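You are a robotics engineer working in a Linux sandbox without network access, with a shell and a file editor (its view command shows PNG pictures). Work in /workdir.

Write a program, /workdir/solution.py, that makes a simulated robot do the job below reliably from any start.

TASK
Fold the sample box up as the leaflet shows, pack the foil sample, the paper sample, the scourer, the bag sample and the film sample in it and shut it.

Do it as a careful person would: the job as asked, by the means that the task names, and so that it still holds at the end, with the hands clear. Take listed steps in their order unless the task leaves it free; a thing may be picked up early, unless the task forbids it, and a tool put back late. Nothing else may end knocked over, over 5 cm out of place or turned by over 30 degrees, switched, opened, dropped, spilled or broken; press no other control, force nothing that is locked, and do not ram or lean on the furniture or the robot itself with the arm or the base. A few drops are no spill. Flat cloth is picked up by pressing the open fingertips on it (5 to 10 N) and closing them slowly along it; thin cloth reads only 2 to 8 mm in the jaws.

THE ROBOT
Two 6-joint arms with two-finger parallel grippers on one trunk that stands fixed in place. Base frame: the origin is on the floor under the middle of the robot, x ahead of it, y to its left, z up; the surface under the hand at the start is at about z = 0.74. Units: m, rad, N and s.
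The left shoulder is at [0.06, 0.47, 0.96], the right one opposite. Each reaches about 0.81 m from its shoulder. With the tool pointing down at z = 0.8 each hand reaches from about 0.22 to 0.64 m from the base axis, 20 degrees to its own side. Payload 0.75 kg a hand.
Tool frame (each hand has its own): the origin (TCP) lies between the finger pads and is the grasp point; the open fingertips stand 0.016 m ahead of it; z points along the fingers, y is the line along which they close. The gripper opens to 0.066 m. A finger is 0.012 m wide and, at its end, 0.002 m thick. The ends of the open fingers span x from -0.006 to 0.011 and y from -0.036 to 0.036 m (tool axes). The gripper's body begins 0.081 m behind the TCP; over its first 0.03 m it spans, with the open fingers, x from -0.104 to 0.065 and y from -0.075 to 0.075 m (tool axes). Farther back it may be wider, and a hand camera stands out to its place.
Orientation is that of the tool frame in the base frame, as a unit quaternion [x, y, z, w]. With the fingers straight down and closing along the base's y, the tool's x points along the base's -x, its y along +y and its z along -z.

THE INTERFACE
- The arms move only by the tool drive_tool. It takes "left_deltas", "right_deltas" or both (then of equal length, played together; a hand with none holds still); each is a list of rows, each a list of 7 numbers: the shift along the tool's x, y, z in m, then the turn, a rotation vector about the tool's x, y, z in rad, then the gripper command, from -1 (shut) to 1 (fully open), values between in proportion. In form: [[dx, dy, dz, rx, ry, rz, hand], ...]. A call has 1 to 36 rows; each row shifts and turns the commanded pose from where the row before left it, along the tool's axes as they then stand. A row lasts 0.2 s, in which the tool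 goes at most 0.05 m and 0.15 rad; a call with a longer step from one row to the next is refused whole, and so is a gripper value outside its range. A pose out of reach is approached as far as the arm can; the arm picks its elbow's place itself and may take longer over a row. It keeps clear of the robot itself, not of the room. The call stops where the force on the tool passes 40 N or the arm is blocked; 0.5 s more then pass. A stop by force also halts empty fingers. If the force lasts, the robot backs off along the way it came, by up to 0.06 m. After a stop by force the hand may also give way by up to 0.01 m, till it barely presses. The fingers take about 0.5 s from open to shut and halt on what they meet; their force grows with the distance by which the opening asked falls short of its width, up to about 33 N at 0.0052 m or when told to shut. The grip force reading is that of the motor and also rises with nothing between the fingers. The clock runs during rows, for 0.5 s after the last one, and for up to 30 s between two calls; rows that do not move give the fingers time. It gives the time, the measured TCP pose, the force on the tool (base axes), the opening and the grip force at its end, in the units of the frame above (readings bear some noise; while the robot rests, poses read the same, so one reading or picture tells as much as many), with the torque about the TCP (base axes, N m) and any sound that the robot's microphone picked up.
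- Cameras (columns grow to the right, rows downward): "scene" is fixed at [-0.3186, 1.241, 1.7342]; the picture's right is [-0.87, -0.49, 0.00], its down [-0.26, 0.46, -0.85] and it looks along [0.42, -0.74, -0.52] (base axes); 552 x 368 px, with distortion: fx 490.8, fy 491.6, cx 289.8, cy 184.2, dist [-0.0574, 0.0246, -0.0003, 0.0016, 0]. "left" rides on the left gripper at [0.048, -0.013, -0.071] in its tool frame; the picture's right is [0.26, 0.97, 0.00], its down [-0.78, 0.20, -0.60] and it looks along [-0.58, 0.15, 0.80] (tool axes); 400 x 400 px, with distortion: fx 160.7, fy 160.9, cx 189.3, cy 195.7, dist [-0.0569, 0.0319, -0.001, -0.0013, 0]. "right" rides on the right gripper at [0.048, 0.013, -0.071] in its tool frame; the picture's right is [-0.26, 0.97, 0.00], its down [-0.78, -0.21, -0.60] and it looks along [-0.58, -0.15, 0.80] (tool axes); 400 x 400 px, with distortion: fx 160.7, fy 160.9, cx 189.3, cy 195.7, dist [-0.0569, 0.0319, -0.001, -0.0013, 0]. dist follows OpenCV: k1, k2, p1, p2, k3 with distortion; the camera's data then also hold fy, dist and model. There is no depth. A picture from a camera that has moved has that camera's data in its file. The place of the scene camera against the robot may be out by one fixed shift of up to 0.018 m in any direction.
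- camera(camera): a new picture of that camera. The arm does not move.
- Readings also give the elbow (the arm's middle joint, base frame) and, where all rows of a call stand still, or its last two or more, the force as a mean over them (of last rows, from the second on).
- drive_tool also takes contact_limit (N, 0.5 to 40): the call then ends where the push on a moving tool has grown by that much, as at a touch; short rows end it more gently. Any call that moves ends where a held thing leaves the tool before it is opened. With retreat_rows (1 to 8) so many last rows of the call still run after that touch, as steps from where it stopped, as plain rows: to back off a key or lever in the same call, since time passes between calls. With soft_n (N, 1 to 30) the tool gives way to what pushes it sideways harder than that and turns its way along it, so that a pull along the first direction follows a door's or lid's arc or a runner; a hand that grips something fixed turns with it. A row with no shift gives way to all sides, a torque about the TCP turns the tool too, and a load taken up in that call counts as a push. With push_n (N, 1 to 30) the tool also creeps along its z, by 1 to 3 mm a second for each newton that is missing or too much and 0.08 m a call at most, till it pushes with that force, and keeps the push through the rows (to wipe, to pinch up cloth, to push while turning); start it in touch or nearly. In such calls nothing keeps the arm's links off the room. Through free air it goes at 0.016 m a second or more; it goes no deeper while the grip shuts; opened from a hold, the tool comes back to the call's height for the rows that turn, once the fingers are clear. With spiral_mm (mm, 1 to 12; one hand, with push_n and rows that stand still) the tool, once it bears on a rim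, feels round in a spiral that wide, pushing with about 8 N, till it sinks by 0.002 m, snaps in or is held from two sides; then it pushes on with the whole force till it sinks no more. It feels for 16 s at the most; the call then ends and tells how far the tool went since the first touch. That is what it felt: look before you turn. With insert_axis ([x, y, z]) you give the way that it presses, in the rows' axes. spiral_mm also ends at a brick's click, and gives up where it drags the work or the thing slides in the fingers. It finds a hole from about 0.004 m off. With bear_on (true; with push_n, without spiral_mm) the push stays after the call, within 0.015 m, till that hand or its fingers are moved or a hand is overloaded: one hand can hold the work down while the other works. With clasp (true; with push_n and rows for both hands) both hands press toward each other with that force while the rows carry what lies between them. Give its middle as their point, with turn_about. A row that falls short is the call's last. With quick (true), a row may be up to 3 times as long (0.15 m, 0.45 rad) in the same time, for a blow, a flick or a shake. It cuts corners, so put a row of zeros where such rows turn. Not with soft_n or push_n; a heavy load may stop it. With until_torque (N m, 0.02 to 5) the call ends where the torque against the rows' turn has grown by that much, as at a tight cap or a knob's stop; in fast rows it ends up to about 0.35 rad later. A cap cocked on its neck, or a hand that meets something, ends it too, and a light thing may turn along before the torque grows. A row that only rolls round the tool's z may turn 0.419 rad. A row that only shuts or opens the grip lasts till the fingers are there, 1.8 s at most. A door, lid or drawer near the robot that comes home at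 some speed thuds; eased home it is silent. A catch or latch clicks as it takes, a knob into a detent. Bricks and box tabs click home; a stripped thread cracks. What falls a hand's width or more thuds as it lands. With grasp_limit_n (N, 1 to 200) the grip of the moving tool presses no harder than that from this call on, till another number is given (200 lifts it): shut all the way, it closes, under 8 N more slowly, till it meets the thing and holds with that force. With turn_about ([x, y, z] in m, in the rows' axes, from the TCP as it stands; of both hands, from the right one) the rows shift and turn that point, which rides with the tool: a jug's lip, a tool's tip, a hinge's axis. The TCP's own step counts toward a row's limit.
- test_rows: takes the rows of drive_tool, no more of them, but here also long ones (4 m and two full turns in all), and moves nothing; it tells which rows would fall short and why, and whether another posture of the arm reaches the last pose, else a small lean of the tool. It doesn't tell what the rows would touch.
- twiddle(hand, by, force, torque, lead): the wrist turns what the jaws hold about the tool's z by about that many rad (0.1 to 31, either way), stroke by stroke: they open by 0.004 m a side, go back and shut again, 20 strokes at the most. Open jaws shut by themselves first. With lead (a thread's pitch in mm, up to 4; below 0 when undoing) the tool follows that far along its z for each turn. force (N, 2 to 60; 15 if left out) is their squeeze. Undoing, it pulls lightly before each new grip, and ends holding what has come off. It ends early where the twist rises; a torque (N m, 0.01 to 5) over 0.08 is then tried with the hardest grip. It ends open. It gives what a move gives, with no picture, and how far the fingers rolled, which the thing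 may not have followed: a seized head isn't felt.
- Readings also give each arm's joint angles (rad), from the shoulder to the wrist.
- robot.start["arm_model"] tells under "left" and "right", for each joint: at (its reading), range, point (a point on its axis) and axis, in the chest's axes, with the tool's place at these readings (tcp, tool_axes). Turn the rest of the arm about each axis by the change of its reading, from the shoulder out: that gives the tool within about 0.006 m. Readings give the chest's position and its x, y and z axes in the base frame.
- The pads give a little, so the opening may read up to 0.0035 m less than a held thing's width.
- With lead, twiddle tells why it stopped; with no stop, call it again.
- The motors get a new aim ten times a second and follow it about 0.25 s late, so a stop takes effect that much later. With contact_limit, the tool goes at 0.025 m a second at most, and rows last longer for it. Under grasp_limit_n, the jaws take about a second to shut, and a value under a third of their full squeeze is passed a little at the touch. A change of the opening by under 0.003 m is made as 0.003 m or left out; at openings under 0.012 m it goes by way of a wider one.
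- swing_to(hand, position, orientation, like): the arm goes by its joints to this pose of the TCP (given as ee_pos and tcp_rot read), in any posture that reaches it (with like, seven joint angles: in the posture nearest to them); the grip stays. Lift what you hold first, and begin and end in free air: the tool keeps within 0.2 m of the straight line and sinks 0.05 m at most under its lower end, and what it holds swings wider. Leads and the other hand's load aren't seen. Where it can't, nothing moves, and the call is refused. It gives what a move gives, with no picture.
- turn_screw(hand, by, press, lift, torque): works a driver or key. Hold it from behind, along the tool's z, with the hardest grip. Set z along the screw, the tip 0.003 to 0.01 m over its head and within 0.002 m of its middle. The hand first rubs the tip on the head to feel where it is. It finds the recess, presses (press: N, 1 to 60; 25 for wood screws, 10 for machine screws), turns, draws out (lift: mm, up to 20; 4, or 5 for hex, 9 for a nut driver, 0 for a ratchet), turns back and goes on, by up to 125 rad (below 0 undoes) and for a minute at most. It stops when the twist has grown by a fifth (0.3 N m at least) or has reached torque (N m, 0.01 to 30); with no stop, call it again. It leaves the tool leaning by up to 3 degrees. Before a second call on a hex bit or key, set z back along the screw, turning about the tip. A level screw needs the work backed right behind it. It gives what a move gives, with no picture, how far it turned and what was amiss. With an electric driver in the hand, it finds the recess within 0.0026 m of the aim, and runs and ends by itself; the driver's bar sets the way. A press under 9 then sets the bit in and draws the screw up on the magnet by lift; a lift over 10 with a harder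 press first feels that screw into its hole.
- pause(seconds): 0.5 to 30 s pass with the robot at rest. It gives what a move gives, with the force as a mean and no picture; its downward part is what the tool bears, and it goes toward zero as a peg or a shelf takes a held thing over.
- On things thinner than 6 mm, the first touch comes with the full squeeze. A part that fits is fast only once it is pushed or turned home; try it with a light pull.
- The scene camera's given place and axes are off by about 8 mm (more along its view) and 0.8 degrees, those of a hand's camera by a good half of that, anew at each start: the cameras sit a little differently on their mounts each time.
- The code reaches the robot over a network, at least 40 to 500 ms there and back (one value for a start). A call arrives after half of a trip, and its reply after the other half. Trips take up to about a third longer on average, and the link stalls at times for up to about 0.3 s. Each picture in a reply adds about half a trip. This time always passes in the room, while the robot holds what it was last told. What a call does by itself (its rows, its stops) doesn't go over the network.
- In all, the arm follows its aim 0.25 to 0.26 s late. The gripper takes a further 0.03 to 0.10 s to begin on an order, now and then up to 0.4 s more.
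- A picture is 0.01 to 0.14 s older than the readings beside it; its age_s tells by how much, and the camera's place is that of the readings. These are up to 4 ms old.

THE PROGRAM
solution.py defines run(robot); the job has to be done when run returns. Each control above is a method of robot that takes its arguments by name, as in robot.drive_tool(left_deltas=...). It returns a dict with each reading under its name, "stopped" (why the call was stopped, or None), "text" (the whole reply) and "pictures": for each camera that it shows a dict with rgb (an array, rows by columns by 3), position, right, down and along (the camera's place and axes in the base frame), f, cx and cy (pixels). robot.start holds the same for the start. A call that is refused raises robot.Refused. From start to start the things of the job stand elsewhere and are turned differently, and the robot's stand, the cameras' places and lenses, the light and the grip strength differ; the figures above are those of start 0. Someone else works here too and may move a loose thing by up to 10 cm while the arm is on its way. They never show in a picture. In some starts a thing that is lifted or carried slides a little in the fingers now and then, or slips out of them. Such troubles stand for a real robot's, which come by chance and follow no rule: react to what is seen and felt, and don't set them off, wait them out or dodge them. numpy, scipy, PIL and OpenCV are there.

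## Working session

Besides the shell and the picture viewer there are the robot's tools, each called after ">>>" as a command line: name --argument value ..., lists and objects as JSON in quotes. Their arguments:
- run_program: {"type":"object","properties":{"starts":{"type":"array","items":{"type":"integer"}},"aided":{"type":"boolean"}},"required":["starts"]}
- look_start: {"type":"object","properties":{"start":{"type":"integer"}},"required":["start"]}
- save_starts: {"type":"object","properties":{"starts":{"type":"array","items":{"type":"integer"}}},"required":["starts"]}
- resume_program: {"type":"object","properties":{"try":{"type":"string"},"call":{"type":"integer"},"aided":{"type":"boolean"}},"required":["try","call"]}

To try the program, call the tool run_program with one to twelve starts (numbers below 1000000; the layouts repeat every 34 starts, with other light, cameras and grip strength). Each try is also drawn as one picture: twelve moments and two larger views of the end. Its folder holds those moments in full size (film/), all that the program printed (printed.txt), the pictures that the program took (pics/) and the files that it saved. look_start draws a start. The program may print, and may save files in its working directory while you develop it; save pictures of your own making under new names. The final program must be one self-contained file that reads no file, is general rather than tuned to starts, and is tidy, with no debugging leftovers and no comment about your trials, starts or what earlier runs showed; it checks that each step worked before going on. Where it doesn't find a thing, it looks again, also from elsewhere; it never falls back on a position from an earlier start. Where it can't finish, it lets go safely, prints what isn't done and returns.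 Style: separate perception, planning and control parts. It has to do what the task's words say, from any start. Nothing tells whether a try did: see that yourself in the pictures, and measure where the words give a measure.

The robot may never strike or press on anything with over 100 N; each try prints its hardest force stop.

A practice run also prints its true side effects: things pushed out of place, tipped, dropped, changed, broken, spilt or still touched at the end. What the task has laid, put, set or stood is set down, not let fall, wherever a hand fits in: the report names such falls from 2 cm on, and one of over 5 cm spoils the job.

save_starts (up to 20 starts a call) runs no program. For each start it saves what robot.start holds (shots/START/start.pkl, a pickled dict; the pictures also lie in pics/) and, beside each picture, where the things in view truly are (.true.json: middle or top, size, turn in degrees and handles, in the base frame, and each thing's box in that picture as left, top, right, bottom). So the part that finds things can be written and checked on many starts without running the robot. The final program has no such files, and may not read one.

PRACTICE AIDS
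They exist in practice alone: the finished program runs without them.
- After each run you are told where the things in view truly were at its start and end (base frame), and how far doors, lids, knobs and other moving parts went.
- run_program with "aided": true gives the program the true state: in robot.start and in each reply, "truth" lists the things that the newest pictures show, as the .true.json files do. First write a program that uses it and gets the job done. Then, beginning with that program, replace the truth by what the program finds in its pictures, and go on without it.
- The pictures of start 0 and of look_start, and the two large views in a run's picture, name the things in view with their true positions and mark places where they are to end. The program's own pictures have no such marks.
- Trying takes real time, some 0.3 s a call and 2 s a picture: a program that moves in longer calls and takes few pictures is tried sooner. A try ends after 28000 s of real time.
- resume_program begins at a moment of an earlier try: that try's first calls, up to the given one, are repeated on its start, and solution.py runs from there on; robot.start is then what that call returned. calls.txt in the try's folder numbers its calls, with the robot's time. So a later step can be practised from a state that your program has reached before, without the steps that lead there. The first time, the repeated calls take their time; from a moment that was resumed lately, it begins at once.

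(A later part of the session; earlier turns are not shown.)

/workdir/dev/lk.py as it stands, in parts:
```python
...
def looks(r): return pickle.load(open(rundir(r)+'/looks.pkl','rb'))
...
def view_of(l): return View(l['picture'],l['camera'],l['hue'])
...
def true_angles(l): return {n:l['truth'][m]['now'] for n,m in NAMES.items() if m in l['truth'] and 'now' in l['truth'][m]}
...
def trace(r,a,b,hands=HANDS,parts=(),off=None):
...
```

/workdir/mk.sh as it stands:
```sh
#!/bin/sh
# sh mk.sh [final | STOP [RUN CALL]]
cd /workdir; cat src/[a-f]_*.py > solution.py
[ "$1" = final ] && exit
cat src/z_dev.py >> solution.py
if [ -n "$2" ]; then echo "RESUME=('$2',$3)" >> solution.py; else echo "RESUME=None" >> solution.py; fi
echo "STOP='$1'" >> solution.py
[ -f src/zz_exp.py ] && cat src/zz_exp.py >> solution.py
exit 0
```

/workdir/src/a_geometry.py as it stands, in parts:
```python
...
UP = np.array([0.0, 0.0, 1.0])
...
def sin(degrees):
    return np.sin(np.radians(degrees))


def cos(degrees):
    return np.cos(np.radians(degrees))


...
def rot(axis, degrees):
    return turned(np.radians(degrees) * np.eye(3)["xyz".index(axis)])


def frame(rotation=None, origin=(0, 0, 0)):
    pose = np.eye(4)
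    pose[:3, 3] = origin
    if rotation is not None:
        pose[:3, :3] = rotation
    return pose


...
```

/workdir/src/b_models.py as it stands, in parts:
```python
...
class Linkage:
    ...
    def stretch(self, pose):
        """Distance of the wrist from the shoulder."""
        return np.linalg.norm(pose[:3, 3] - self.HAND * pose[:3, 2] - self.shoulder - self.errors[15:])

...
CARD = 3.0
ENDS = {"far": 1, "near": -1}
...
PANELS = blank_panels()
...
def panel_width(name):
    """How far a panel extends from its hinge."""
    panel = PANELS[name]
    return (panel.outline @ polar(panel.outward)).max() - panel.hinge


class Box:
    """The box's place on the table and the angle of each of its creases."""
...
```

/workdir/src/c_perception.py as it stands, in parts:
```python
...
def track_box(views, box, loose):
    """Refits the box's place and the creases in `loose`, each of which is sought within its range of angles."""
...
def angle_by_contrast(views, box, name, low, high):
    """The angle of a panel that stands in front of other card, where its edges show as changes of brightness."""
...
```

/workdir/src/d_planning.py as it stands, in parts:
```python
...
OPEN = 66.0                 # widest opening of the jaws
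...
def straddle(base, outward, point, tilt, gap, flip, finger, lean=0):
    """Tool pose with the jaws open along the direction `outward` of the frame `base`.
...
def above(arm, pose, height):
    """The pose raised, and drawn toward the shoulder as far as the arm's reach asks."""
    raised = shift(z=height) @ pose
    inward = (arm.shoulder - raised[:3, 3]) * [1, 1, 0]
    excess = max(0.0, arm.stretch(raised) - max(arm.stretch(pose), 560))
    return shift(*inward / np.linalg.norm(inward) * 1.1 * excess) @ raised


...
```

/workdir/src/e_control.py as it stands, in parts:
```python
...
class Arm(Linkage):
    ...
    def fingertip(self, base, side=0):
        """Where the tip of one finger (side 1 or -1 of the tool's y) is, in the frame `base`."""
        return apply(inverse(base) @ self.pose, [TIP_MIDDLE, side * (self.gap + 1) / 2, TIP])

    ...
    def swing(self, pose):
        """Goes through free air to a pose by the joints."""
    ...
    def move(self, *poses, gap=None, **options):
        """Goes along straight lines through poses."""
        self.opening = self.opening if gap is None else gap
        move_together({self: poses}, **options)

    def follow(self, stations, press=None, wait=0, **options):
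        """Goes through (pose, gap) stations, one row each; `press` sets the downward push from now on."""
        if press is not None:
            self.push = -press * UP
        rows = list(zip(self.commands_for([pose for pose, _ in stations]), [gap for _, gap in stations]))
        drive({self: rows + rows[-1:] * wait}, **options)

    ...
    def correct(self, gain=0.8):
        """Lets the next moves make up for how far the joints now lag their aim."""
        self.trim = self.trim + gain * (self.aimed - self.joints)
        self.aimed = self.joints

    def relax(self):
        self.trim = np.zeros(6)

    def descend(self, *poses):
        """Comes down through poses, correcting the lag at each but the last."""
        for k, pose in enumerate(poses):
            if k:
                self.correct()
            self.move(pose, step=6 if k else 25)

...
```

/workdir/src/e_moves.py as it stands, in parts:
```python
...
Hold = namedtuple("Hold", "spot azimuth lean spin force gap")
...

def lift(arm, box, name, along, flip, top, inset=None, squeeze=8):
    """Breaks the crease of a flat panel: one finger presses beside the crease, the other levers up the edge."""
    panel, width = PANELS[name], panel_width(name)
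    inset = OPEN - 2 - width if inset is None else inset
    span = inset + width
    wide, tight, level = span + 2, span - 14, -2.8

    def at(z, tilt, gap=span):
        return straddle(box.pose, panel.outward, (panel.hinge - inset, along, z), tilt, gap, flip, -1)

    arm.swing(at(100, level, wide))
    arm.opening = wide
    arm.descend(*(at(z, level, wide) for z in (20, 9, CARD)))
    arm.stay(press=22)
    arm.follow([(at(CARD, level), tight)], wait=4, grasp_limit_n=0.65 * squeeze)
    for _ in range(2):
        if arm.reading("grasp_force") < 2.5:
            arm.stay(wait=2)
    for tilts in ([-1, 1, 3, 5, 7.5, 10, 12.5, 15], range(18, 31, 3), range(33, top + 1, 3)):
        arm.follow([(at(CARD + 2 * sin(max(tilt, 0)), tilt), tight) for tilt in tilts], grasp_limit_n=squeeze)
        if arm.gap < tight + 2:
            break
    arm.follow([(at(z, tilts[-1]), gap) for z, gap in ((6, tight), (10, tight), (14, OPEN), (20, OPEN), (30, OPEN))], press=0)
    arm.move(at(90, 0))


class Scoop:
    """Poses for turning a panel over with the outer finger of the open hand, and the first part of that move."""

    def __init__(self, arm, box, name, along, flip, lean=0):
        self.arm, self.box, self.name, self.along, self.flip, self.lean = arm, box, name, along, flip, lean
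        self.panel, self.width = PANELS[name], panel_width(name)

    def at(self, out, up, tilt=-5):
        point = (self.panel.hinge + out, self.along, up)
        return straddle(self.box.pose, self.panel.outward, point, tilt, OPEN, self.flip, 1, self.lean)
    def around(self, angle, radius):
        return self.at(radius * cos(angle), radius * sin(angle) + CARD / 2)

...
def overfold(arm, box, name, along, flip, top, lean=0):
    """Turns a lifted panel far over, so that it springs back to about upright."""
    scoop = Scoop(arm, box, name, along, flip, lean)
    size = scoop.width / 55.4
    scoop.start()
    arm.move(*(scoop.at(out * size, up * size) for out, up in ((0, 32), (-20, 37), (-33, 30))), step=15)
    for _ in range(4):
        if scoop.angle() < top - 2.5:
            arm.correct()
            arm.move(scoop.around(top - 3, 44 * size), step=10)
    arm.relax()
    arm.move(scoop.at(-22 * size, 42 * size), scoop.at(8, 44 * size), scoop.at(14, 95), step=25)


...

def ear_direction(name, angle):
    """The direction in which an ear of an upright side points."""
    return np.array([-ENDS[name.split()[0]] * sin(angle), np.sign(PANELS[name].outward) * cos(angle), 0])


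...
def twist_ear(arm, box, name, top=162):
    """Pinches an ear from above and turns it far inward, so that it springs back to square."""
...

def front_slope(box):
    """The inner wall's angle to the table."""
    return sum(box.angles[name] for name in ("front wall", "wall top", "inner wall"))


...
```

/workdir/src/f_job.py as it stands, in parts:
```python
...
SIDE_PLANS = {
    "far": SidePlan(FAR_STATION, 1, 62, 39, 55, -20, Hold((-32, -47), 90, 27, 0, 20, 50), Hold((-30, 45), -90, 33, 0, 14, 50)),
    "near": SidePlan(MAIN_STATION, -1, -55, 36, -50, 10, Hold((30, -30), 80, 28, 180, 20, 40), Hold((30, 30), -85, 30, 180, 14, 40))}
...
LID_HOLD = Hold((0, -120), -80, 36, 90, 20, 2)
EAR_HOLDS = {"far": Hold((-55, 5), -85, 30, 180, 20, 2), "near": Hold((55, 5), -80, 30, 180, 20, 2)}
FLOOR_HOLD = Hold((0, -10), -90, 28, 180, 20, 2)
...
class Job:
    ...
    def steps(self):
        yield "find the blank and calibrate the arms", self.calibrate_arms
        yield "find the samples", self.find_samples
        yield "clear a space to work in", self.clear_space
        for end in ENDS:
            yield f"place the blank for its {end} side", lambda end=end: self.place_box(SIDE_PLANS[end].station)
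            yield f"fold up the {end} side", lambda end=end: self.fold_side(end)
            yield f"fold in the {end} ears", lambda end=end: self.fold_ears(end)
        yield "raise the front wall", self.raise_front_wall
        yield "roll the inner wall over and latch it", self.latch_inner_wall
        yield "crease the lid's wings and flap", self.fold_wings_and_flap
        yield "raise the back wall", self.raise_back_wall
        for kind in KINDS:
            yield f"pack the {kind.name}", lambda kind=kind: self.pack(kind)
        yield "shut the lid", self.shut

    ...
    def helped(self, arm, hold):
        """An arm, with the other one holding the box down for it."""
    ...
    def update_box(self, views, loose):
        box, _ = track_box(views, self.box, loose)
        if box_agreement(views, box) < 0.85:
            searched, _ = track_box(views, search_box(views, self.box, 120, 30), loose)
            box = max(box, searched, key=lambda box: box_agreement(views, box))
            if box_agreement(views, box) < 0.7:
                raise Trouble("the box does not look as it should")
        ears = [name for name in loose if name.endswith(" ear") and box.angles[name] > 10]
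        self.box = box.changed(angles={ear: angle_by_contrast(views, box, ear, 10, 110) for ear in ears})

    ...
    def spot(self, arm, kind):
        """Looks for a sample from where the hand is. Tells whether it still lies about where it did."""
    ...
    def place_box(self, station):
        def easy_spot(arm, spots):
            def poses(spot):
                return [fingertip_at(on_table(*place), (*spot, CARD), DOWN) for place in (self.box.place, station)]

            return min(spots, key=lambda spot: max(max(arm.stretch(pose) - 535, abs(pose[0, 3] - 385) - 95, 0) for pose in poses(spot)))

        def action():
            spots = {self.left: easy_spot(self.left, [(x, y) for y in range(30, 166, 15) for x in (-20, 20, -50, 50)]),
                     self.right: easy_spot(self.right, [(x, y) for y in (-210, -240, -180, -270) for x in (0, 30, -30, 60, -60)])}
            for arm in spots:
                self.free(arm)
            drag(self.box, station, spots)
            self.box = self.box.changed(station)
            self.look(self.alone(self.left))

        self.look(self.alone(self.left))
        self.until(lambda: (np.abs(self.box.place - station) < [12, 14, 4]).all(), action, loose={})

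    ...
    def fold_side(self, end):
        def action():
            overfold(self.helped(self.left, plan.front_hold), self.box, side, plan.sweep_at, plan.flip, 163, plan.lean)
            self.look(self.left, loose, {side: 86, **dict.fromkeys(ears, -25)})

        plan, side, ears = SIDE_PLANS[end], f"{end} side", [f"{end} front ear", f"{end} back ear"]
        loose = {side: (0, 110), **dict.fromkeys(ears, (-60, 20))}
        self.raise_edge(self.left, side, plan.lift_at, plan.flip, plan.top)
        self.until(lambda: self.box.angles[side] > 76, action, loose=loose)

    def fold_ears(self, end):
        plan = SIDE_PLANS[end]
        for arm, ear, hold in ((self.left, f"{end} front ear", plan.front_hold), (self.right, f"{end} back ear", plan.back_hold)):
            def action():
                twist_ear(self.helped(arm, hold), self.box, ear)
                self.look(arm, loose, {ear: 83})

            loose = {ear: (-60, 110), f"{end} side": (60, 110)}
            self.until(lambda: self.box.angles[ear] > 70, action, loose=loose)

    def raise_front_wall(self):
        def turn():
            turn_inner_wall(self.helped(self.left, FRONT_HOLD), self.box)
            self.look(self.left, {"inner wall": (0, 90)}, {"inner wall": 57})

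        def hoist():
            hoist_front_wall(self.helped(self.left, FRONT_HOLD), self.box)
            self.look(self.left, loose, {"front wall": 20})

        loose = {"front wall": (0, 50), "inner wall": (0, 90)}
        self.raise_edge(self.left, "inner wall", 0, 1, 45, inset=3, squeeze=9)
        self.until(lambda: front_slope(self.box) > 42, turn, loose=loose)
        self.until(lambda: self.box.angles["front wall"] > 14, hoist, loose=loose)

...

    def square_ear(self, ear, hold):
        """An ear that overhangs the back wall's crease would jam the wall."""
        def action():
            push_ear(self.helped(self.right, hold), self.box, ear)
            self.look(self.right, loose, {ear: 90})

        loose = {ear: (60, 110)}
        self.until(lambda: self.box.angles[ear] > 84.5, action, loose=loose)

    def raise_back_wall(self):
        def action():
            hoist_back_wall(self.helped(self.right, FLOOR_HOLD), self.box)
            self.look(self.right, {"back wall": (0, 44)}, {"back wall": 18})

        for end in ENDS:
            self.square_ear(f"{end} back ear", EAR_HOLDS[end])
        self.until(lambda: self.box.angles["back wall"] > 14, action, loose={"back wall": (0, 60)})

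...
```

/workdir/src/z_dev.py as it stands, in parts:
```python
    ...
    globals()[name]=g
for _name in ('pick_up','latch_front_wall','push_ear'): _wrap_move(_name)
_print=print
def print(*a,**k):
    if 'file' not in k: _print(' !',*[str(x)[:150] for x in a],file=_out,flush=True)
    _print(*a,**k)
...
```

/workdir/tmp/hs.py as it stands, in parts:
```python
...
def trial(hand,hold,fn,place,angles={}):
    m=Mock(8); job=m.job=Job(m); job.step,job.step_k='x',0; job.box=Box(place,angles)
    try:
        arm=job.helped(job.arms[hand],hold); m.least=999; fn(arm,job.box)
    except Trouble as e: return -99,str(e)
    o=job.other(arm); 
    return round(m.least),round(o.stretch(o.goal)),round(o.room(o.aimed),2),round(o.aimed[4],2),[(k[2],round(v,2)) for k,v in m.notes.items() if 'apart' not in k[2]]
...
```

```bash
cd /workdir && cat > tmp/t1.py <<'E'
exec(open('/workdir/dev/lk.py').read())
for r,a,b in (('090_start34',80,111),('090_start34',213,231),('090_start43',124,132)):
    print(r); trace(r,a,b)
E
python3 tmp/t1.py | grep -v " sw " | sed 's/g66\/0//g' | cut -c1-110
```

```text
090_start34
81 dr t126 [409 3 24.1]  l(-19 46 3) F(2 -1 7) r(-32 -210 3) F(4 1 4) 
82 dr t127 [409 3 24.1]  l(-19 45 3) F(4 -3 16) r(-32 -211 2) F(10 7 14) 
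83 dr t131 [336 25 10.1]  l(-14 52 3) F(12 -13 12) r(-68 -207 2) F(15 7 7) 
84 dr t132 [336 25 10.1]  l(-14 52 3)g65/0 F(-7 15 18) r(-69 -205 2)g65/0 F(7 -9 15) 
85 dr t134 [336 25 10.1]  l(-14 52 92) F(-0 2 -9) r(-69 -205 92) F(-1 -1 -10) 
93 dr t147 [336 25 10.1]  l(-21 30 3) F(3 -3 5) r(-4 -211 2) F(-2 -2 10) 
94 dr t148 [336 25 10.1]  l(-21 30 3) F(1 -2 14) r(-4 -211 2) F(0 -1 13) 
95 dr t151 [332 25 6.1]  l(-17 33 3) F(1 -9 10) r(-19 -214 2) F(18 10 10) 
96 dr t152 [332 25 6.1]  l(-17 33 2) F(-11 9 14) r(-21 -213 2) F(5 -9 13) 
97 dr t154 [332 25 6.1]  l(-17 34 92) F(-1 2 -8) r(-20 -211 90) F(-1 -1 -10) 
105 dr t166 [332 25 6.1]  l(-20 30 3) F(1 -1 4) r(0 -211 4) F(2 2 5) 
106 dr t168 [332 25 6.1]  l(-19 30 3) F(6 -8 16) r(-0 -211 2) F(6 6 13) 
107 dr t169 [332 25 5.1]  l(-19 30 3) F(-9 5 15) r(-14 -213 2) F(18 9 8) 
108 dr t171 [332 25 5.1]  l(-18 31 2) F(-14 11 16) r(-14 -213 2) F(15 3 10) 
109 dr t172 [332 26 5.1]  l(-14 30 3) F(-15 10 17) r(-16 -213 2)g65/0 F(15 -1 8) 
110 dr t174 [333 26 5.1]  l(-14 30 93) F(-1 0 -9) r(-19 -214 90) F(-2 -0 -9) 
090_start34
214 dr t349 [318 23 7.1]  l(-19 31 5) F(2 -3 5) r(1 -210 4) F(4 3 5) 
215 dr t350 [318 23 7.1]  l(-19 31 3) F(6 -11 14) r(0 -211 2) F(10 8 15) 
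216 dr t354 [403 29 1.1]  l(-5 34 2) F(-15 12 14) r(0 -212 2) F(-14 -9 11) 
217 dr t356 [404 29 1.1]  l(-4 34 92) F(-0 0 -9) r(-0 -213 91) F(-2 1 -8) 
225 dr t369 [404 29 1.1]  l(-18 31 3) F(3 -3 5) r(-2 -210 2) F(0 -0 8) 
226 dr t370 [404 29 1.1]  l(-19 30 2) F(0 0 15) r(-2 -210 1) F(6 5 16) 
227 dr t372 [405 29 1.1]  l(-10 30 3) F(-19 12 15) r(-3 -209 2) F(-12 -8 12) 
228 dr t373 [407 29 0.1]  l(-7 31 2) F(-18 11 13) r(-0 -209 2) F(-10 -7 13) 
229 dr t375 [408 29 0.1]  l(-6 32 91) F(-1 2 -8) r(-2 -211 91) F(-2 -1 -9) 
090_start43
125 dr t192 [410 13 -30.2]  l(-22 74 3) F(2 -0 9) r(-1 -211 4) F(1 2 5) 
126 dr t193 [410 13 -30.2]  l(-22 74 2) F(-3 4 14) r(-0 -211 3) F(8 8 15) 
127 dr t197 [358 25 -9.2]  l(-51 74 3) F(16 -8 12) r(9 -213 3) F(-12 -7 14) 
128 dr t198 [357 25 -9.2]  l(-55 73 3)g65/0 F(3 14 15) r(11 -212 3)g65/0 F(-18 -11 16) 
129 dr t199 [357 25 -9.2]  l(-54 72 3)g64/0 F(1 22 20) r(11 -213 3)g65/0 F(-19 -14 19) 
130 dr t201 [357 25 -9.2]  l(-54 71 92) F(0 1 -8) r(11 -213 93) F(-1 -1 -10) 
```

```bash
cd /workdir && cat > tmp/t3.py <<'E'
exec(open('/workdir/dev/lk.py').read())
for r in ('34','36','39','42','43'):
    L=looks('090_start'+r); s=''
    for l in L:
        if l.get('group') is not None and L[l['group']] is l and any('ear' in n for n in l['loose']):
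            ls=[m for m in L if m.get('group')==l['group']]; views=[view_of(m) for m in ls]
            box,_=track_box(views,Box(*ls[-1]['box']),l['loose']); ta=true_angles(ls[-1])
            for n in l['loose']:
                if 'ear' in n: s+=' %s:%.0f,%d/%.0f'%(''.join(w[0] for w in n.split()[:2]),box.angles[n],angle_by_contrast(views,box,n,-50,110),ta[n])
    print(r,s)
E
python3 tmp/t3.py
```

```text
34  ff:-34,-34/-37 fb:-38,0/-37 ff:83,81/82 fb:84,82/81 ns:2,-3/0 ns:2,-2/0 ns:2,-3/0 ns:1,-1/0 ns:2,13/0
36  ff:-34,2/-36 fb:-36,-1/-36 ff:84,80/81 fb:76,82/81 ns:17,14/15 ns:108,61/79 nf:20,97/-7 nb:-10,2/-7 nf:84,83/83 ns:79,79/79 nb:84,81/82 ns:78,67/79
39  ff:-33,1/-35 fb:-35,0/-35 ff:84,81/81 fb:80,81/81 ns:14,13/14 ns:84,83/84 nf:-33,-2/-33 nb:-32,-30/-33 nf:4,83/84 ns:84,83/85 nf:8,91/92 ns:80,80/81 nf:82,93/94 ns:81,80/81 nb:8,84/84 ns:83,84/85 nb:16,85/85 ns:72,72/74
42  ff:-34,-32/-36 fb:-37,1/-36 ff:84,83/83 fb:76,83/82 ns:-1,-5/0 ns:-1,-4/0 ns:17,15/16 ns:87,86/87 nf:-33,-35/-35 nb:-33,4/-35 nf:-0,84/84 ns:88,87/88 nf:84,91/92 ns:82,82/82 nb:6,83/84 ns:88,88/88 nb:84,87/87 ns:72,73/73
43  ff:-32,-32/-35 fb:-36,-1/-35 ff:83,80/81 fb:84,82/81 ns:15,22/14 ns:85,85/85 nf:-32,91/-34 nb:-33,-28/-34 nf:2,83/83 ns:85,85/86 nf:10,91/91 ns:81,80/82 nf:83,93/94 ns:82,81/82 nb:6,84/84 ns:85,85/86 nb:14,86/85 ns:70,70/71
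```

```bash
cd /workdir && cat > tmp/t1.py <<'E'
exec(open('/workdir/dev/lk.py').read())
for r,a,b in (('090_start36',242,247),('090_start39',230,237),('090_start42',202,208),('090_start43',278,284),('090_start43',196,202)):
    print(r); trace(r,a,b,parts=('near side','near front ear','near back ear') if a>200 else ('far side','far front ear','far back ear'))
E
python3 tmp/t1.py | grep -v " sw " | sed 's/g66\/0//g' | cut -c1-110
```

```text
090_start36
242 dr t342 [415 28 -3.3]  l(-140 46 30) F(2 -4 5) r(30 -24 7)g40/0 F(4 5 16) 15 0 0 
243 dr t344 [415 28 -3.3]  l(-139 47 7) F(3 -4 6) r(30 -24 7)g40/0 F(4 4 17) 15 0 0 
244 dr t346 [417 26 -3.3]  l(-109 45 31) F(-18 15 5) r(30 -25 6)g40/0 F(4 3 18) 50 0 0 
245 dr t348 [417 26 -3.3]  l(-48 47 32) F(-21 16 6) r(29 -25 6)g40/0 F(4 3 18) 136 -2 -2 
246 dr t350 [421 23 -4.3]  l(-43 46 29) F(6 -6 4) r(29 -24 6)g40/0 F(-1 -2 1) 145 -23 -23 stopped in row 3 (le
247 dr t351 [422 23 -4.3]  l(-44 46 30) F(-8 10 0) r(28 -25 6)g40/0 F(1 -2 2) 144 -21 -21 
090_start39
230 dr t366 [416 29 -2.8]  l(-139 45 28) F(3 -3 5) r(31 -25 5)g40/0 F(5 4 16) 14 0 0 
231 dr t368 [416 29 -2.8]  l(-139 49 5) F(1 -4 6) r(31 -25 5)g40/0 F(5 5 17) 14 0 0 
232 dr t371 [420 27 -3.8]  l(-115 46 30) F(-18 14 4) r(30 -25 6)g40/0 F(7 3 16) 43 0 0 
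233 dr t373 [421 26 -3.8]  l(-50 46 35) F(-17 11 3) r(28 -24 5)g40/0 F(5 3 18) 131 0 0 
234 dr t374 [422 26 -3.8]  l(-44 46 29) F(-21 15 16) r(28 -25 5)g40/0 F(5 2 16) 143 -15 -15 
235 dr t375 [422 26 -3.8]  l(-41 45 26)g66/1 F(-21 15 22) r(28 -25 5)g40/0 F(5 2 16) 149 -32 -32 
236 dr t376 [422 26 -3.8]  l(-38 47 21) F(-8 -2 14) r(29 -25 5)g40/0 F(4 1 17) 158 -67 -67 
237 dr t379 [422 26 -3.8]  l(-96 46 98) F(0 0 -8) r(28 -25 5)g40/0 F(3 -0 17) 84 -33 -33 
090_start42
202 dr t360 [414 32 -2.4]  l(-139 46 8) F(2 -3 6) r(29 -23 6)g40/0 F(3 5 20) 16 0 0 
203 dr t363 [418 30 -3.4]  l(-116 46 30) F(-18 15 4) r(28 -24 6)g40/0 F(-5 -7 20) 43 0 0 
204 dr t365 [419 30 -3.4]  l(-50 47 34) F(-17 13 4) r(28 -24 5)g40/0 F(-4 -3 19) 133 0 0 
205 dr t366 [420 29 -3.4]  l(-44 46 30) F(-21 18 19) r(27 -24 5)g40/0 F(-3 -4 19) 144 -15 -15 
206 dr t368 [420 29 -3.4]  l(-41 46 25) F(-18 14 23) r(27 -24 5)g40/0 F(-3 -3 20) 151 -39 -39 
207 dr t369 [420 29 -3.4]  l(-38 47 20) F(-17 12 14) r(27 -24 5)g40/0 F(-2 -4 20) 159 -71 -71 
208 dr t372 [420 29 -3.4]  l(-97 47 95) F(0 2 -9) r(27 -24 5)g40/0 F(-2 -4 22) 87 -35 -35 
090_start43
278 dr t436 [416 29 -3.2]  l(-141 46 6) F(2 -2 6) r(30 -24 6)g40/0 F(6 6 19) 14 0 0 
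279 dr t439 [419 28 -4.2]  l(-117 43 30) F(-18 15 5) r(28 -25 6)g40/0 F(9 8 16) 43 0 0 
280 dr t441 [420 27 -4.2]  l(-49 46 34) F(-16 12 4) r(28 -25 6)g39/0 F(8 5 17) 134 -0 -0 
281 dr t443 [421 26 -4.2]  l(-44 45 29) F(-26 19 18) r(28 -25 5)g40/0 F(6 4 17) 144 -16 -16 
282 dr t444 [421 26 -4.2]  l(-41 44 27) F(-21 14 22) r(28 -25 5)g40/0 F(8 5 18) 150 -36 -36 
283 dr t445 [421 26 -4.2]  l(-38 45 20) F(-7 -2 16) r(28 -25 5)g40/0 F(6 4 18) 160 -72 -72 
284 dr t447 [421 26 -4.2]  l(-97 46 99) F(4 -3 -8) r(28 -25 5)g40/0 F(5 3 19) 85 -34 -34 
090_start43
196 dr t304 [334 27 -0.2]  l(106 51 35) F(21 -12 -8) r(-32 -43 5)g51/0 F(3 4 19) 56 0 0 
197 dr t306 [334 27 -0.2]  l(52 50 37)g66/1 F(18 -9 -5) r(-32 -43 5)g51/0 F(2 4 19) 131 0 0 
198 dr t308 [334 27 -0.2]  l(45 50 31)g66/1 F(14 -3 11) r(-32 -43 5)g51/0 F(2 4 20) 141 -11 -11 
199 dr t309 [334 27 -0.2]  l(42 50 28)g66/1 F(13 0 14) r(-32 -43 5)g51/0 F(2 3 19) 145 -21 -21 
200 dr t310 [333 27 -0.2]  l(42 50 27)g66/1 F(14 2 17) r(-31 -43 5)g51/0 F(2 3 20) 149 -33 -33 
201 dr t311 [333 27 -0.2]  l(38 50 21) F(8 9 15) r(-33 -43 5)g51/0 F(2 2 20) 160 -72 -72 
202 dr t314 [333 27 -0.2]  l(91 49 98) F(-0 -1 -9) r(-33 -43 5)g51/0 F(1 3 20) 87 -35 -35 
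```

```bash
cd /workdir && cat > tmp/t1.py <<'E'
exec(open('/workdir/dev/lk.py').read())
for r,a,b,h,p in (('090_start39',162,167,'left',('far side','far front ear')),('090_start39',181,186,'right',('far side','far back ear')),('090_start39',244,249,'left',('near side','near front ear')),('090_start39',257,262,'left',('near side','near front ear')),('090_start39',289,294,'right',('near side','near back ear'))):
    print(r,p[1]); trace(r,a,b,hands=(h,),parts=p)
E
python3 tmp/t1.py | grep -v " sw " | sed 's/g66\/0//g' | cut -c1-110
```

```text
090_start39 far front ear
162 dr t253 [333 27 -0.8]  l(132 119 39)g39/0 F(4 -3 5) 88 -35 
163 dr t255 [335 26 -1.8]  l(126 123 38)g5/33 F(-2 -1 8) 82 -17 
164 dr t260 [334 27 -0.8]  l(75 65 40)g2/33 F(13 -9 -8) 90 119 
165 dr t262 [334 27 -0.8]  l(96 47 40)g3/33 F(10 -2 -1) 88 154 
166 dr t265 [335 26 -0.8]  l(70 83 39)g2/33 F(-12 14 3) 90 93 
167 dr t266 [335 26 -0.8]  l(66 82 38)g30/0 F(-10 10 2) 88 81 
090_start39 far back ear
181 dr t287 [335 27 -0.8]  r(134 -120 37)g39/0 F(3 3 5) 88 -35 
182 dr t289 [337 29 0.2]  r(125 -125 35)g4/34 F(-12 -12 7) 83 -13 
183 dr t294 [334 26 -1.8]  r(78 -68 36)g2/33 F(19 16 -6) 90 120 
184 dr t296 [336 27 -0.8]  r(96 -53 36)g3/33 F(17 12 -2) 86 153 
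185 dr t299 [335 27 -0.8]  r(71 -87 36)g2/33 F(-8 -14 -1) 90 92 
186 dr t301 [335 27 -0.8]  r(67 -86 38)g30/0 F(-10 -8 3) 88 81 
090_start39 near front ear
244 dr t390 [422 26 -3.8]  l(-134 122 41)g39/0 F(2 -2 5) 84 -33 
245 dr t391 [419 26 -2.8]  l(-124 127 40)g4/33 F(5 -3 7) 81 -14 
246 dr t396 [419 26 -2.8]  l(-69 63 42)g2/33 F(-4 2 7) 92 121 
247 dr t399 [419 26 -2.8]  l(-90 45 42)g2/33 F(2 -6 6) 93 160 
248 dr t402 [419 27 -2.8]  l(-63 83 41)g2/33 F(1 -7 -0) 92 92 
249 dr t403 [419 27 -3.8]  l(-64 87 40)g30/0 F(0 2 1) 85 84 
090_start39 near front ear
257 dr t416 [419 27 -3.8]  l(-112 126 37)g40/0 F(2 -1 6) 85 84 
258 dr t418 [419 27 -3.8]  l(-112 125 37)g0/26 F(1 -3 5) 85 84 
259 dr t422 [419 27 -3.8]  l(-72 64 38)g0/26 F(-7 12 5) 82 130 
260 dr t424 [419 27 -3.8]  l(-99 46 38)g0/26 F(10 -12 -8) 81 170 
261 dr t427 [419 27 -3.8]  l(-65 84 40)g0/26 F(0 -0 2) 81 106 
262 dr t429 [418 27 -3.8]  l(-65 86 40)g30/0 F(5 -5 2) 81 122 
090_start39 near back ear
289 dr t478 [419 26 -3.8]  r(-136 -123 38)g40/0 F(2 2 5) 81 -31 
290 dr t480 [416 27 -4.8]  r(-127 -127 38)g5/33 F(1 -4 8) 76 -14 
291 dr t485 [416 28 -4.8]  r(-70 -66 40)g2/33 F(-12 -16 7) 92 121 
292 dr t488 [416 28 -4.8]  r(-91 -49 41)g2/33 F(3 6 9) 92 159 
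293 dr t491 [416 28 -4.8]  r(-63 -86 40)g2/33 F(2 4 0) 92 92 
294 dr t492 [416 28 -4.8]  r(-63 -89 39)g30/0 F(4 7 -1) 85 84 
```

```bash
cd /workdir && cp -r src tmp/src_090 && python3 - <<'E'
import re
p='src/e_moves.py'; s=open(p).read()
a=s.index('def lift('); b=s.index('class Scoop')
s=s[:a]+'''def lift(arm, box, name, along, flip, top, inset=None, squeeze=8):
    """Breaks the crease of a flat panel: one finger presses beside the crease, the other levers up the edge."""
    panel, width = PANELS[name], panel_width(name)
    wide = OPEN if inset is None else width + inset
    tight, edge = wide - 16, panel.hinge + width
    base = box.pose @ frame(rot("z", panel.outward))

    def beside(out, z):
        return straddle(base, 0, (edge + out, along, z), -6, wide, flip, 1)

    def at(z, tilt):
        return straddle(base, 0, (edge - wide + 1.5, along, z), tilt, wide - 2, flip, -1)

    arm.swing(beside(5, 100))
    arm.opening = wide
    arm.descend(*(beside(5, z) for z in (20, 8, 0)))
    arm.push, out = -3 * UP, 5
    for _ in range(4):
        short = arm.fingertip(base, flip)[0] - (edge - 1.5)
        if short > 1:
            out -= min(short + 1, 6)
            arm.move(beside(out, 0), step=3)
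    edge = arm.fingertip(base, flip)[0] - 0.5
    arm.push = -22 * UP - 4 * base[:3, 0]
    arm.follow([(at(CARD + 2, -4.5), wide), (at(CARD, -3), wide)])
    arm.follow([(at(CARD, -2.5), tight)], wait=3, grasp_limit_n=0.65 * squeeze)
    for tilts in ([-2, -1.5, -1, -0.5, 0, 1, 2, 3.5, 5, 7.5, 10, 12.5, 15], range(18, 31, 3), range(33, top + 1, 3)):
        arm.follow([(at(CARD + 2 * sin(max(tilt, 0)), tilt), tight) for tilt in tilts], grasp_limit_n=squeeze)
        if arm.gap < tight + 2:
            break
    arm.follow([(at(z, tilts[-1]), gap) for z, gap in ((6, tight), (10, tight), (14, OPEN), (20, OPEN), (30, OPEN))], press=0)
    arm.move(at(90, 0))


'''+s[b:]
s=s.replace("for out, up in ((0, 32), (-20, 37), (-33, 30))","for out, up in ((0, 32), (-20, 38), (-37, 32))").replace("arm.move(scoop.around(top - 3, 44 * size), step=10)","arm.move(scoop.around(top - 3, 41 * size), step=10)")
a=s.index('def ear_direction('); b=s.index('def front_slope')
s=s[:a]+'''def fold_ear(arm, box, name, flip, lean, nip=8):
    """Leads an ear round with one finger and nips it against its side with both, so that it springs back to square."""
    side = PANELS[name].parent
    way = ENDS[name.split()[0]] * np.sign(PANELS[name].outward)
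    root = 109 + 45 * max(0.0, cos(box.angles[side]))

    def at(inner, outer, forward, z=39):
        """Pose and gap for the two pads' distances outward, and their distance forward, from the ear's crease."""
        point = (root + outer, way * (85.6 + forward), z)
        return straddle(box.pose, PANELS[side].outward, point, 0, outer - inner, flip, 1, lean), outer - inner

    path = [(46, 46, 30), (30, 30, 33), (15, 15, 35), (2, 10, 36), (-10, 10, 35), (-20, 10, 32), (-29, 10, 26),
            (-35, 10, 19), (-38, 10, 11), (-38, 10, 2), (-36, 9, -7), (-32, 7, -16), (-27, 5, -24), (-21, 3, -30),
            (-15, 1, -35), (-nip - 2, 0, -38), (-nip, 0, -38)]
    stations = [at(*stop) for stop in path]
    arm.swing(at(*path[0], 100)[0])
    arm.opening = 0
    arm.descend(at(*path[0], 62)[0], stations[0][0])
    arm.follow(stations[1:9], grasp_limit_n=30)
    arm.correct(0.5)
    arm.follow(stations[9:], wait=2)
    arm.relax()
    arm.follow([at(-20, 4, -30), at(-32, 8, -14), at(-38, 10, 2), at(-38, 10, 16), at(-38, 10, 18, 70), at(-38, 10, 18, 100)])


'''+s[b:]
open(p,'w').write(s)
p='src/f_job.py'; s=open(p).read()
s=s.replace('''name.endswith(" ear") and box.angles[name] > 10]''','''name.endswith(" ear") and box.angles[name] > -15 and loose[name][1] > 90]''').replace("angle_by_contrast(views, box, ear, 10, 110)","angle_by_contrast(views, box, ear, -15, 110)")
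s=s.replace("max(max(arm.stretch(pose) - 535, abs(pose[0, 3] - 385) - 95, 0) for pose in poses(spot)))","""max(max(arm.stretch(pose) - 535, abs(pose[0, 3] - 385) - 95, 0)
                                                   for pose in poses(spot)) + (abs(spot[0]) - 2 * abs(spot[1])) / 20)""")
s=s.replace("[(x, y) for y in range(30, 166, 15) for x in (-20, 20, -50, 50)]","[(x, y) for y in range(45, 166, 15) for x in range(-60, 61, 20)]").replace("[(x, y) for y in (-210, -240, -180, -270) for x in (0, 30, -30, 60, -60)]","[(x, y) for y in range(-270, -179, 15) for x in range(-60, 61, 20)]")
s=s.replace("[12, 14, 4]).all(), action, loose={})","[10, 14, 4]).all(), action, 6, {})")
s=s.replace("self.box.angles[side] > 76","self.box.angles[side] > 81.5")
s=s.replace("twist_ear(self.helped(arm, hold), self.box, ear)","fold_ear(self.helped(arm, hold), self.box, ear, *EAR_GRIPS[ear])").replace("{ear: 83}","{ear: 90}").replace("self.box.angles[ear] > 70","self.box.angles[ear] > 84")
a=s.index("    def square_ear"); b=s.index("    def raise_back_wall")
s=s[:a]+s[b:]
s=s.replace('''        for end in ENDS:
            self.square_ear(f"{end} back ear", EAR_HOLDS[end])
''','')
s=s.replace('''EAR_HOLDS = {"far": Hold((-55, 5), -85, 30, 180, 20, 2), "near": Hold((55, 5), -80, 30, 180, 20, 2)}''','''EAR_GRIPS = {"far front ear": (1, 0), "far back ear": (1, 0), "near front ear": (-1, 0), "near back ear": (-1, 0)}''')
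s=s.replace("inset=3, squeeze=9","inset=5, squeeze=9")
open(p,'w').write(s)
E
sed -i "s/,'push_ear')/)/" src/z_dev.py; cat tmp/hs.py | head -60; cat tmp/hs3.py | head -30; sed -n 1,200p dev/dry2.py | cut -c1-200 | head -70
```

```text
LIB=1
exec(open('/workdir/dev/dry2.py').read())
T=truth0(8)
def trial(hand,hold,fn,place,angles={}):
    m=Mock(8); job=m.job=Job(m); job.step,job.step_k='x',0; job.box=Box(place,angles)
    try:
        arm=job.helped(job.arms[hand],hold); m.least=999; fn(arm,job.box)
    except Trouble as e: return -99,str(e)
    o=job.other(arm); 
    return round(m.least),round(o.stretch(o.goal)),round(o.room(o.aimed),2),round(o.aimed[4],2),[(k[2],round(v,2)) for k,v in m.notes.items() if 'apart' not in k[2]]
if __name__=='__main__':
  A={'near side':86,'near front ear':-25,'near back ear':-25,'far side':86,'far front ear':85,'far back ear':85}
  for h in [Hold((45,-30),85,30,0,20,44),Hold((50,-45),85,28,0,20,40),Hold((55,-40),85,32,0,20,40),Hold((55,-45),80,36,0,20,30),Hold((60,-40),85,32,0,20,10),Hold((55,-45),100,32,0,20,30),Hold((55,-45),100,32,180,20,30)]:
    print(h[:],trial('left',h,lambda a,b:twist_ear(a,b,'near front ear'),MAIN_STATION,A),trial('left',h,lambda a,b:overfold(a,b,'near side',-50,-1,163,10),MAIN_STATION,{**A,'near side':16}))
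  for h in [LID_HOLD,Hold((-40,-120),-80,36,90,20,2),Hold((-40,-120),-80,36,-90,20,2),Hold((-50,-120),-70,40,90,20,2),Hold((-30,-110),-80,36,90,20,2)]:
    print(h[:],trial('right',h,lambda a,b:lift(a,b,'far wing',-245,-1,33),MAIN_STATION),trial('right',h,lambda a,b:overfold(a,b,'far wing',-245,1,175),MAIN_STATION,{'far wing':16}),trial('right',h,lambda a,b:overfold(a,b,'near wing',245,-1,175),MAIN_STATION,{'near wing':16}),trial('right',h,lambda a,b:lift(a,b,'near wing',245,-1,33),MAIN_STATION))
exec(open('/workdir/tmp/hs2.py').read())
def paths(hand,fn,place,angles):
    m=Mock(8); job=m.job=Job(m); job.step,job.step_k='x',0; job.box=Box(place,angles); a=job.alone(job.arms[hand]); rec=[]
    def chk(h,free=False):
        if not free: rec.append(spheres(m.L[h],m.q[h],m.r[h+'_finger_gap']*1000))
    m.chk=chk; fn(a,job.box); rec=rec[::2]
    return np.vstack([r[0] for r in rec]),np.concatenate([r[1] for r in rec])
from scipy.spatial.distance import cdist
def search(hand,fns,place,angles,xs,ys,azs,leans,spins,gap,top=5,pref=None):
    PR=[paths(hand,f,place,{**angles,**a}) for f,a in fns]; P=np.vstack([p for p,r in PR]); r=np.concatenate([r for p,r in PR])
    L=Linkage('left' if hand=='right' else 'right'); out=[]
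    for x,y,az,lean,spin in itertools.product(xs,ys,azs,leans,spins):
        h=Hold((x,y),az,lean,spin,20,gap); R=aim(az,lean,spin); Tt=fingertip_at(Box(place).pose,(x,y,CARD),R,lowest_edge(R)); q=L.joints_for(Tt); q2=L.joints_for(shift(z=107)@Tt)
        if q is None or q2 is None or L.stretch(Tt)>548 or q[4]<.3 or min(L.room(q),L.room(q2))<.17: continue
        bc=boxclear(h,place,angles); bc=99 if bc is None else bc
        if bc<5: continue
        Q,t=spheres(L,q,gap); ap=(cdist(P,Q)-r[:,None]-t).min()
        out.append((min(ap,36)+min(bc,10)-(np.hypot(x-pref[0],y-pref[1])/6 if pref else 0),h[:4],round(ap),bc,round(L.stretch(Tt))))
    for o in sorted(out)[::-1][:top]: print('  ',*o[1:])
"""dry run of src on a kinematic mock: python3 dev/dry2.py LAYOUT... [-v]"""
exec(open('/workdir/dev/lib.py').read())
V='-v' in sys.argv
def spheres(L,q,gap,arm=True):
    S=[]
    for k in (1,-1):
        y=gap/2
        S+=[(4,k*(y+2),11,5.5),(4,k*(y+4),0,8),(3,k*(y+7),-14,12),(3,k*(y+10),-30,17)]+[(x,k*(y+12),z,17) for x in (-10,14) for z in (-48,-66)]
    S+=[(x,y,-88,16) for x in (-12,12) for y in np.linspace(-62,62,7)]
    S+=[(55,0,-82,24),(33,0,-90,20),(-70,0,-108,28),(-95,0,-120,30),(-45,0,-100,22),(-12,0,-125,36),(-12,0,-160,36),(0,0,-200,40)]
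    S=np.array(S,float); T,J,_=L.chain(q); P=apply(T,S[:,:3]); r=S[:,3]
    P=np.vstack([P]+[J[3]+(J[2]-J[3])*t for t in np.linspace(.1,1,8)]); r=np.r_[r,[36]*8]
    return P,r
def caller():
    f=sys._getframe(); names=[]
    while f:
        names.append(f.f_code.co_name); f=f.f_back
    skip={'caller','chk','put','drive_tool','swing_to','call','drive','move_together','move','follow','stay','descend','action','until','<lambda>','<module>','main','note','<listcomp>','<genexpr>'}
    return '<'.join([n for n in names if n not in skip][:4])
class Mock:
    class Refused(Exception): pass
    def __init__(s,n):
        st=pickle.load(open(f'/workdir/shots/{n}/start.pkl','rb')); s.start=st; s.r=dict(st); s.L={h:Linkage(h) for h in HANDS}
        s.q={h:np.delete(np.array(st[h+'_joint angles']),2) for h in HANDS}
        s.cmd={h:frame(Rotation.from_quat(st[h+'_tcp_rot']).as_matrix(),np.array(st[h+'_ee_pos'])*1000) for h in HANDS}; s.t=0; s.n=0; s.notes={}; s.job=None; s.hold={h:0 for h in HANDS}
    def note(s,what,val):
        k=(s.job.step,caller(),what); s.notes[k]=min(s.notes.get(k,1e9),val)
    def put(s,h):
        q=s.L[h].joints_for(s.cmd[h],s.q[h])
        if q is None: s.note('REACH '+h,0); return
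        s.q[h]=q; s.r[h+'_joint angles']=np.insert(q,2,0); s.r[h+'_ee_pos']=s.cmd[h][:3,3]/1000; s.r[h+'_tcp_rot']=Rotation.from_matrix(s.cmd[h][:3,:3]).as_quat(); s.chk(h)
        if s.L[h].room(q)<0.1: s.note('limit '+h+str(np.minimum(q-Linkage.LIMITS[0],Linkage.LIMITS[1]-q).argmin()),s.L[h].room(q))
        if s.L[h].stretch(s.cmd[h])>584: s.note('stretch '+h,-s.L[h].stretch(s.cmd[h]))
    def chk(s,h,free=False):
        (P,r),(Q,t)=[spheres(s.L[k],s.q[k],s.r[k+'_finger_gap']*1000) for k in HANDS]; d=(np.linalg.norm(P[:,None]-Q,axis=2)-r[:,None]-t).min()
        s.least=min(getattr(s,'least',999),d)
        if d<(40 if free else 22): s.note('apart '+h,d)
        j=s.job; G=apply(s.L[h].read_pose(s.q[h]),gripper_points(round(s.r[h+'_finger_gap']*1000)))
        if 1:
            d=clearances(G,FURNITURE[1:]+[LEAFLET,wall_obstacle(find_wall(0))]).min()
            if d<5: s.note('furn '+h,d)
            if j.step_k>1 and not any(w in caller() for w in ('pick_up','set_down')):
                d=clearances(G,j.sample_obstacles(getattr(j,'kind',None))).min()
                if d<(25 if free else 10): s.note('sample '+h,d)
            if free or 'glide' in caller():
                d=clearances(G,box_obstacles(j.box)+FURNITURE[:1]).min()
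                if d<18: s.note('box '+h,d)
    def rep(s): s.n+=1; return {**s.r,'stopped':None,'text':'heard: click','time':s.t}
    def drive_tool(s,left_deltas=None,right_deltas=None,**k):
        for i in range(len(left_deltas or right_deltas)):
          for h,rows in (('left',left_deltas),('right',right_deltas)):
            if rows:
                r=rows[i]; assert np.linalg.norm(r[:3])<=.05 and np.linalg.norm(r[3:6])<=.15 and len(rows)<=36
                q0=s.q[h]; s.cmd[h]=s.cmd[h]@frame(turned(r[3:6]),np.array(r[:3])*1000); s.put(h)
                if np.abs(s.q[h]-q0).max()>0.45: s.note('jump '+h,-np.abs(s.q[h]-q0).max())
                g=(r[6]+1)*.033; c=caller(); s.r[h+'_grasp_force']=5
                if 'pick_up' in c and g<.001: s.hold[h]=s.job.kind.width/1000
                if g>.001: s.hold[h]=0
                s.r[h+'_finger_gap']=max(g,s.hold[h]) if 'lift' not in c else .062
        s.t+=0.5+0.2*len(left_deltas or right_deltas); return s.rep()
    def swing_to(s,hand,position,orientation,like=None):
        s.cmd[hand]=frame(Rotation.from_quat(orientation).as_matrix(),np.array(position)*1000); q0,q1=s.q[hand],np.delete(np.array(like),2)
        a,b=s.L[hand].read_pose(q0)[:3,3],s.cmd[hand][:3,3]
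        for u in np.linspace(0,1,int(np.abs(q1-q0).max()/.12)+3)[1:]:
            s.q[hand]=q0+(q1-q0)*u; s.chk(hand,True); p=s.L[hand].read_pose(s.q[hand])[:3,3]
            if p[2]<min(a[2],b[2])-40: s.note('sink '+hand,p[2]-min(a[2],b[2]))
            off=np.linalg.norm(p-a-(b-a)*np.clip((p-a)@(b-a)/((b-a)@(b-a)+1e-9),0,1))
            if off>170: s.note('wide '+hand,-off)
        s.put(hand); s.t+=1+np.abs(q1-q0).max(); return s.rep()
    def camera(s,camera): s.t+=.5; return s.rep()
```

```bash
cd /workdir && head -12 dev/lib.py | cut -c1-160; cat > tmp/t4.py <<'E'
__name__='x'
exec(open('/workdir/tmp/hs.py').read())
for end in ENDS:
    plan=SIDE_PLANS[end]; A={end+' side':86,end+' front ear':-33,end+' back ear':-33}
    for hand,ear,hold in (('left',end+' front ear',plan.front_hold),('right',end+' back ear',plan.back_hold)):
        for flip in (1,-1):
            print(ear,flip,[(lean,(lambda t:(t[0],t[-1]))(trial(hand,hold,lambda a,b:fold_ear(a,b,ear,flip,lean),plan.station,A))) for lean in (-15,0,15)])
E
python3 tmp/t4.py 2>&1 | cut -c1-260
```

```text
import glob,json,pickle,sys,time,os
exec(''.join(open(f).read() for f in sorted(glob.glob('/workdir/src/[a-f]_*.py'))))
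np.set_printoptions(precision=2,suppress=True,linewidth=200)
def load(f):
    c=json.load(open(f[:-4]+'.json')); c['rgb']=cv2.imread(f)[:,:,::-1].copy(); return c
def truth0(st):
    T={}
    for c in ('scene','left','right'):
        for t in json.load(open(f'/workdir/shots/{st%34}/pics/000_{c}.true.json'))['things']: T[t['name']]=t
    return T
def true_place(T):
    b=T['sample box']; return np.array([b['centre'][0]*1000,b['centre'][1]*1000,wrap(b['yaw']+180)])
far front ear 1 [(-15, (62, [])), (0, (49, [])), (15, (36, [('stretch left', np.float64(-585.72)), ('stretch left', np.float64(-593.44)), ('limit left1', np.float64(0.09))]))]
far front ear -1 [(-15, (68, [])), (0, (53, [])), (15, (43, [('stretch left', np.float64(-587.67))]))]
far back ear 1 [(-15, (-99, 'the right hand cannot reach [493. -95. 858.]')), (0, (62, [('stretch right', np.float64(-586.71))])), (15, (78, []))]
far back ear -1 [(-15, (-99, 'the right hand cannot reach [493. -87. 856.]')), (0, (57, [('stretch right', np.float64(-585.96)), ('stretch right', np.float64(-592.78))])), (15, (72, []))]
near front ear 1 [(-15, (39, [])), (0, (54, [])), (15, (73, []))]
near front ear -1 [(-15, (30, [])), (0, (53, [])), (15, (75, []))]
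near back ear 1 [(-15, (77, [('furn right', np.float64(4.7))])), (0, (58, [])), (15, (33, []))]
near back ear -1 [(-15, (81, [('furn right', np.float64(4.28))])), (0, (62, [])), (15, (46, []))]
```

```bash
cd /workdir && python3 - <<'E'
p='src/e_moves.py'; s=open(p).read()
s=s.replace("arm.swing(at(*path[0], 100)[0])","arm.swing(above(arm, at(*path[0], 62)[0], 38))")
open(p,'w').write(s)
p='src/f_job.py'; s=open(p).read()
s=s.replace('''{"far front ear": (1, 0), "far back ear": (1, 0), "near front ear": (-1, 0), "near back ear": (-1, 0)}''','''{"far front ear": (1, -12), "far back ear": (-1, 12), "near front ear": (-1, 10), "near back ear": (1, -5)}''')
open(p,'w').write(s)
E
python3 dev/dry2.py 5 8 2>&1 | cut -c1-200 | tail -30; sh mk.sh 'place the blank for its near' 090_start39 159
```

```text
5 t831 calls 537 cpu 7 fi~0.0 ba~0.8 fo>4.4 pa>1.7 sc>2.4 ba>2.2 fi>1.2
8 t777 calls 493 cpu 5 fo>4.4 pa>1.6 sc>3.7 ba>1.6 fi>1.3
fold up the far side | swing<lift<raise_edge<fold_side | stretch left -589 [5, 8] 2
fold up the far side | lift<raise_edge<fold_side | stretch left -589 [5, 8] 2
fold up the far side | swing<box_views<look<fold_side | apart left 27 [5, 8] 2
```

```bash
cd /workdir && sed -i 's/    arm.swing(beside(5, 100))/    arm.swing(above(arm, beside(5, 20), 75))/' src/e_moves.py && sh mk.sh 'place the blank for its near' 090_start39 159
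```

```text
(no output)
```

>>> resume_program --try "090_start39" --call 159 --aided true

```text
start 39: the program ran to its end; ended at 316 s after 41 calls; force stops 0; side effects: trial box is still touched; picture: runs/091_start39/film.png
truly, at the start (base frame, m): sample box middle [0.42, 0.037, 0.741], turned 172.0 degrees; foil sample middle [0.319, 0.341, 0.751], turned -172.0 degrees; sample box inside top [0.42, 0.036, 0.743], turned 172.0 degrees; paper sample middle [0.504, 0.359, 0.751], turned 148.0 degrees; scourer middle [0.405, -0.513, 0.751], turned 54.0 degrees; bag sample middle [0.277, -0.415, 0.753], turned -35.0 degrees; film sample middle [0.542, -0.348, 0.753], turned 24.0 degrees; sample box lid flap middle [0.371, -0.294, 0.741], turned to 0.0 degrees (shut 90.0, open 0.0); sample box lid middle [0.386, -0.188, 0.741], turned to 0.0 degrees (shut 90.0, open 0.0); sample box right side middle [0.285, 0.057, 0.741], turned to 0.0 degrees (shut 90.0, open 0.0); sample box right front ear middle [0.302, 0.171, 0.741], turned to -0.0 degrees (shut 90.0, open 0.0); sample box front wall middle [0.437, 0.153, 0.741], turned to -0.0 degrees (shut 90.0, open 0.0); sample box left lid wing middle [0.511, -0.21, 0.741], turned to 0.0 degrees (shut 90.0, open 0.0); sample box wall top middle [0.441, 0.183, 0.741], turned to -0.0 degrees (shut 90.0, open 0.0); sample box inner wall middle [0.446, 0.213, 0.741], turned to -0.0 degrees (shut 90.0, open 0.0); sample box right lid wing middle [0.261, -0.173, 0.741], turned to 0.0 degrees (shut 90.0, open 0.0)
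truly, at the end (base frame, m): sample box middle [0.33, 0.018, 0.741], turned 180.0 degrees; foil sample middle [0.319, 0.341, 0.751], turned -172.0 degrees; sample box inside top [0.33, 0.016, 0.743], turned 180.0 degrees; paper sample middle [0.504, 0.359, 0.751], turned 148.0 degrees; scourer middle [0.405, -0.513, 0.751], turned 54.0 degrees; bag sample middle [0.314, -0.55, 0.753], turned -61.0 degrees; film sample middle [0.471, -0.411, 0.753], turned -1.0 degrees; sample box back wall middle [0.33, -0.099, 0.742], turned to 0.0 degrees (shut 90.0, open 0.0); sample box right side middle [0.193, 0.018, 0.742], turned to 0.0 degrees (shut 90.0, open 0.0); sample box right back ear middle [0.193, -0.097, 0.742], turned to 1.2 degrees (shut 90.0, open 0.0); sample box left side middle [0.44, 0.018, 0.769], turned to 87.8 degrees (shut 90.0, open 0.0); sample box front wall middle [0.33, 0.135, 0.742], turned to 0.0 degrees (shut 90.0, open 0.0); sample box left back ear middle [0.457, -0.092, 0.768], turned to -34.7 degrees (shut 90.0, open 0.0); sample box lid middle [0.33, -0.21, 0.742], turned to -0.0 degrees (shut 90.0, open 0.0); sample box right front ear middle [0.194, 0.133, 0.742], turned to 0.0 degrees (shut 90.0, open 0.0); sample box wall top middle [0.33, 0.166, 0.742], turned to 1.0 degrees (shut 90.0, open 0.0)
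truly, parts that move: sample box lid flap turns from 90 (shut) to 0 (open) degrees: 0 at the start, 0 to 0 on the way, 0 at the end; sample box lid turns from 90 (shut) to 0 (open) degrees: 0 at the start, 0 to 0 on the way, -0 at the end; sample box right side turns from 90 (shut) to 0 (open) degrees: 0 at the start, 0 to 0 on the way, 0 at the end; sample box right front ear turns from 90 (shut) to 0 (open) degrees: -0 at the start, -0 to -0 on the way, 0 at the end; sample box front wall turns from 90 (shut) to 0 (open) degrees: -0 at the start, -8.7 to 0.1 on the way, 0 at the end; sample box left lid wing turns from 90 (shut) to 0 (open) degrees: 0 at the start, 0 to 0.1 on the way, 0.1 at the end; sample box wall top turns from 90 (shut) to 0 (open) degrees: -0 at the start, -0 to 5 on the way, 1 at the end; sample box inner wall turns from 90 (shut) to 0 (open) degrees: -0 at the start, -0 to 1.6 on the way, 1.3 at the end
```

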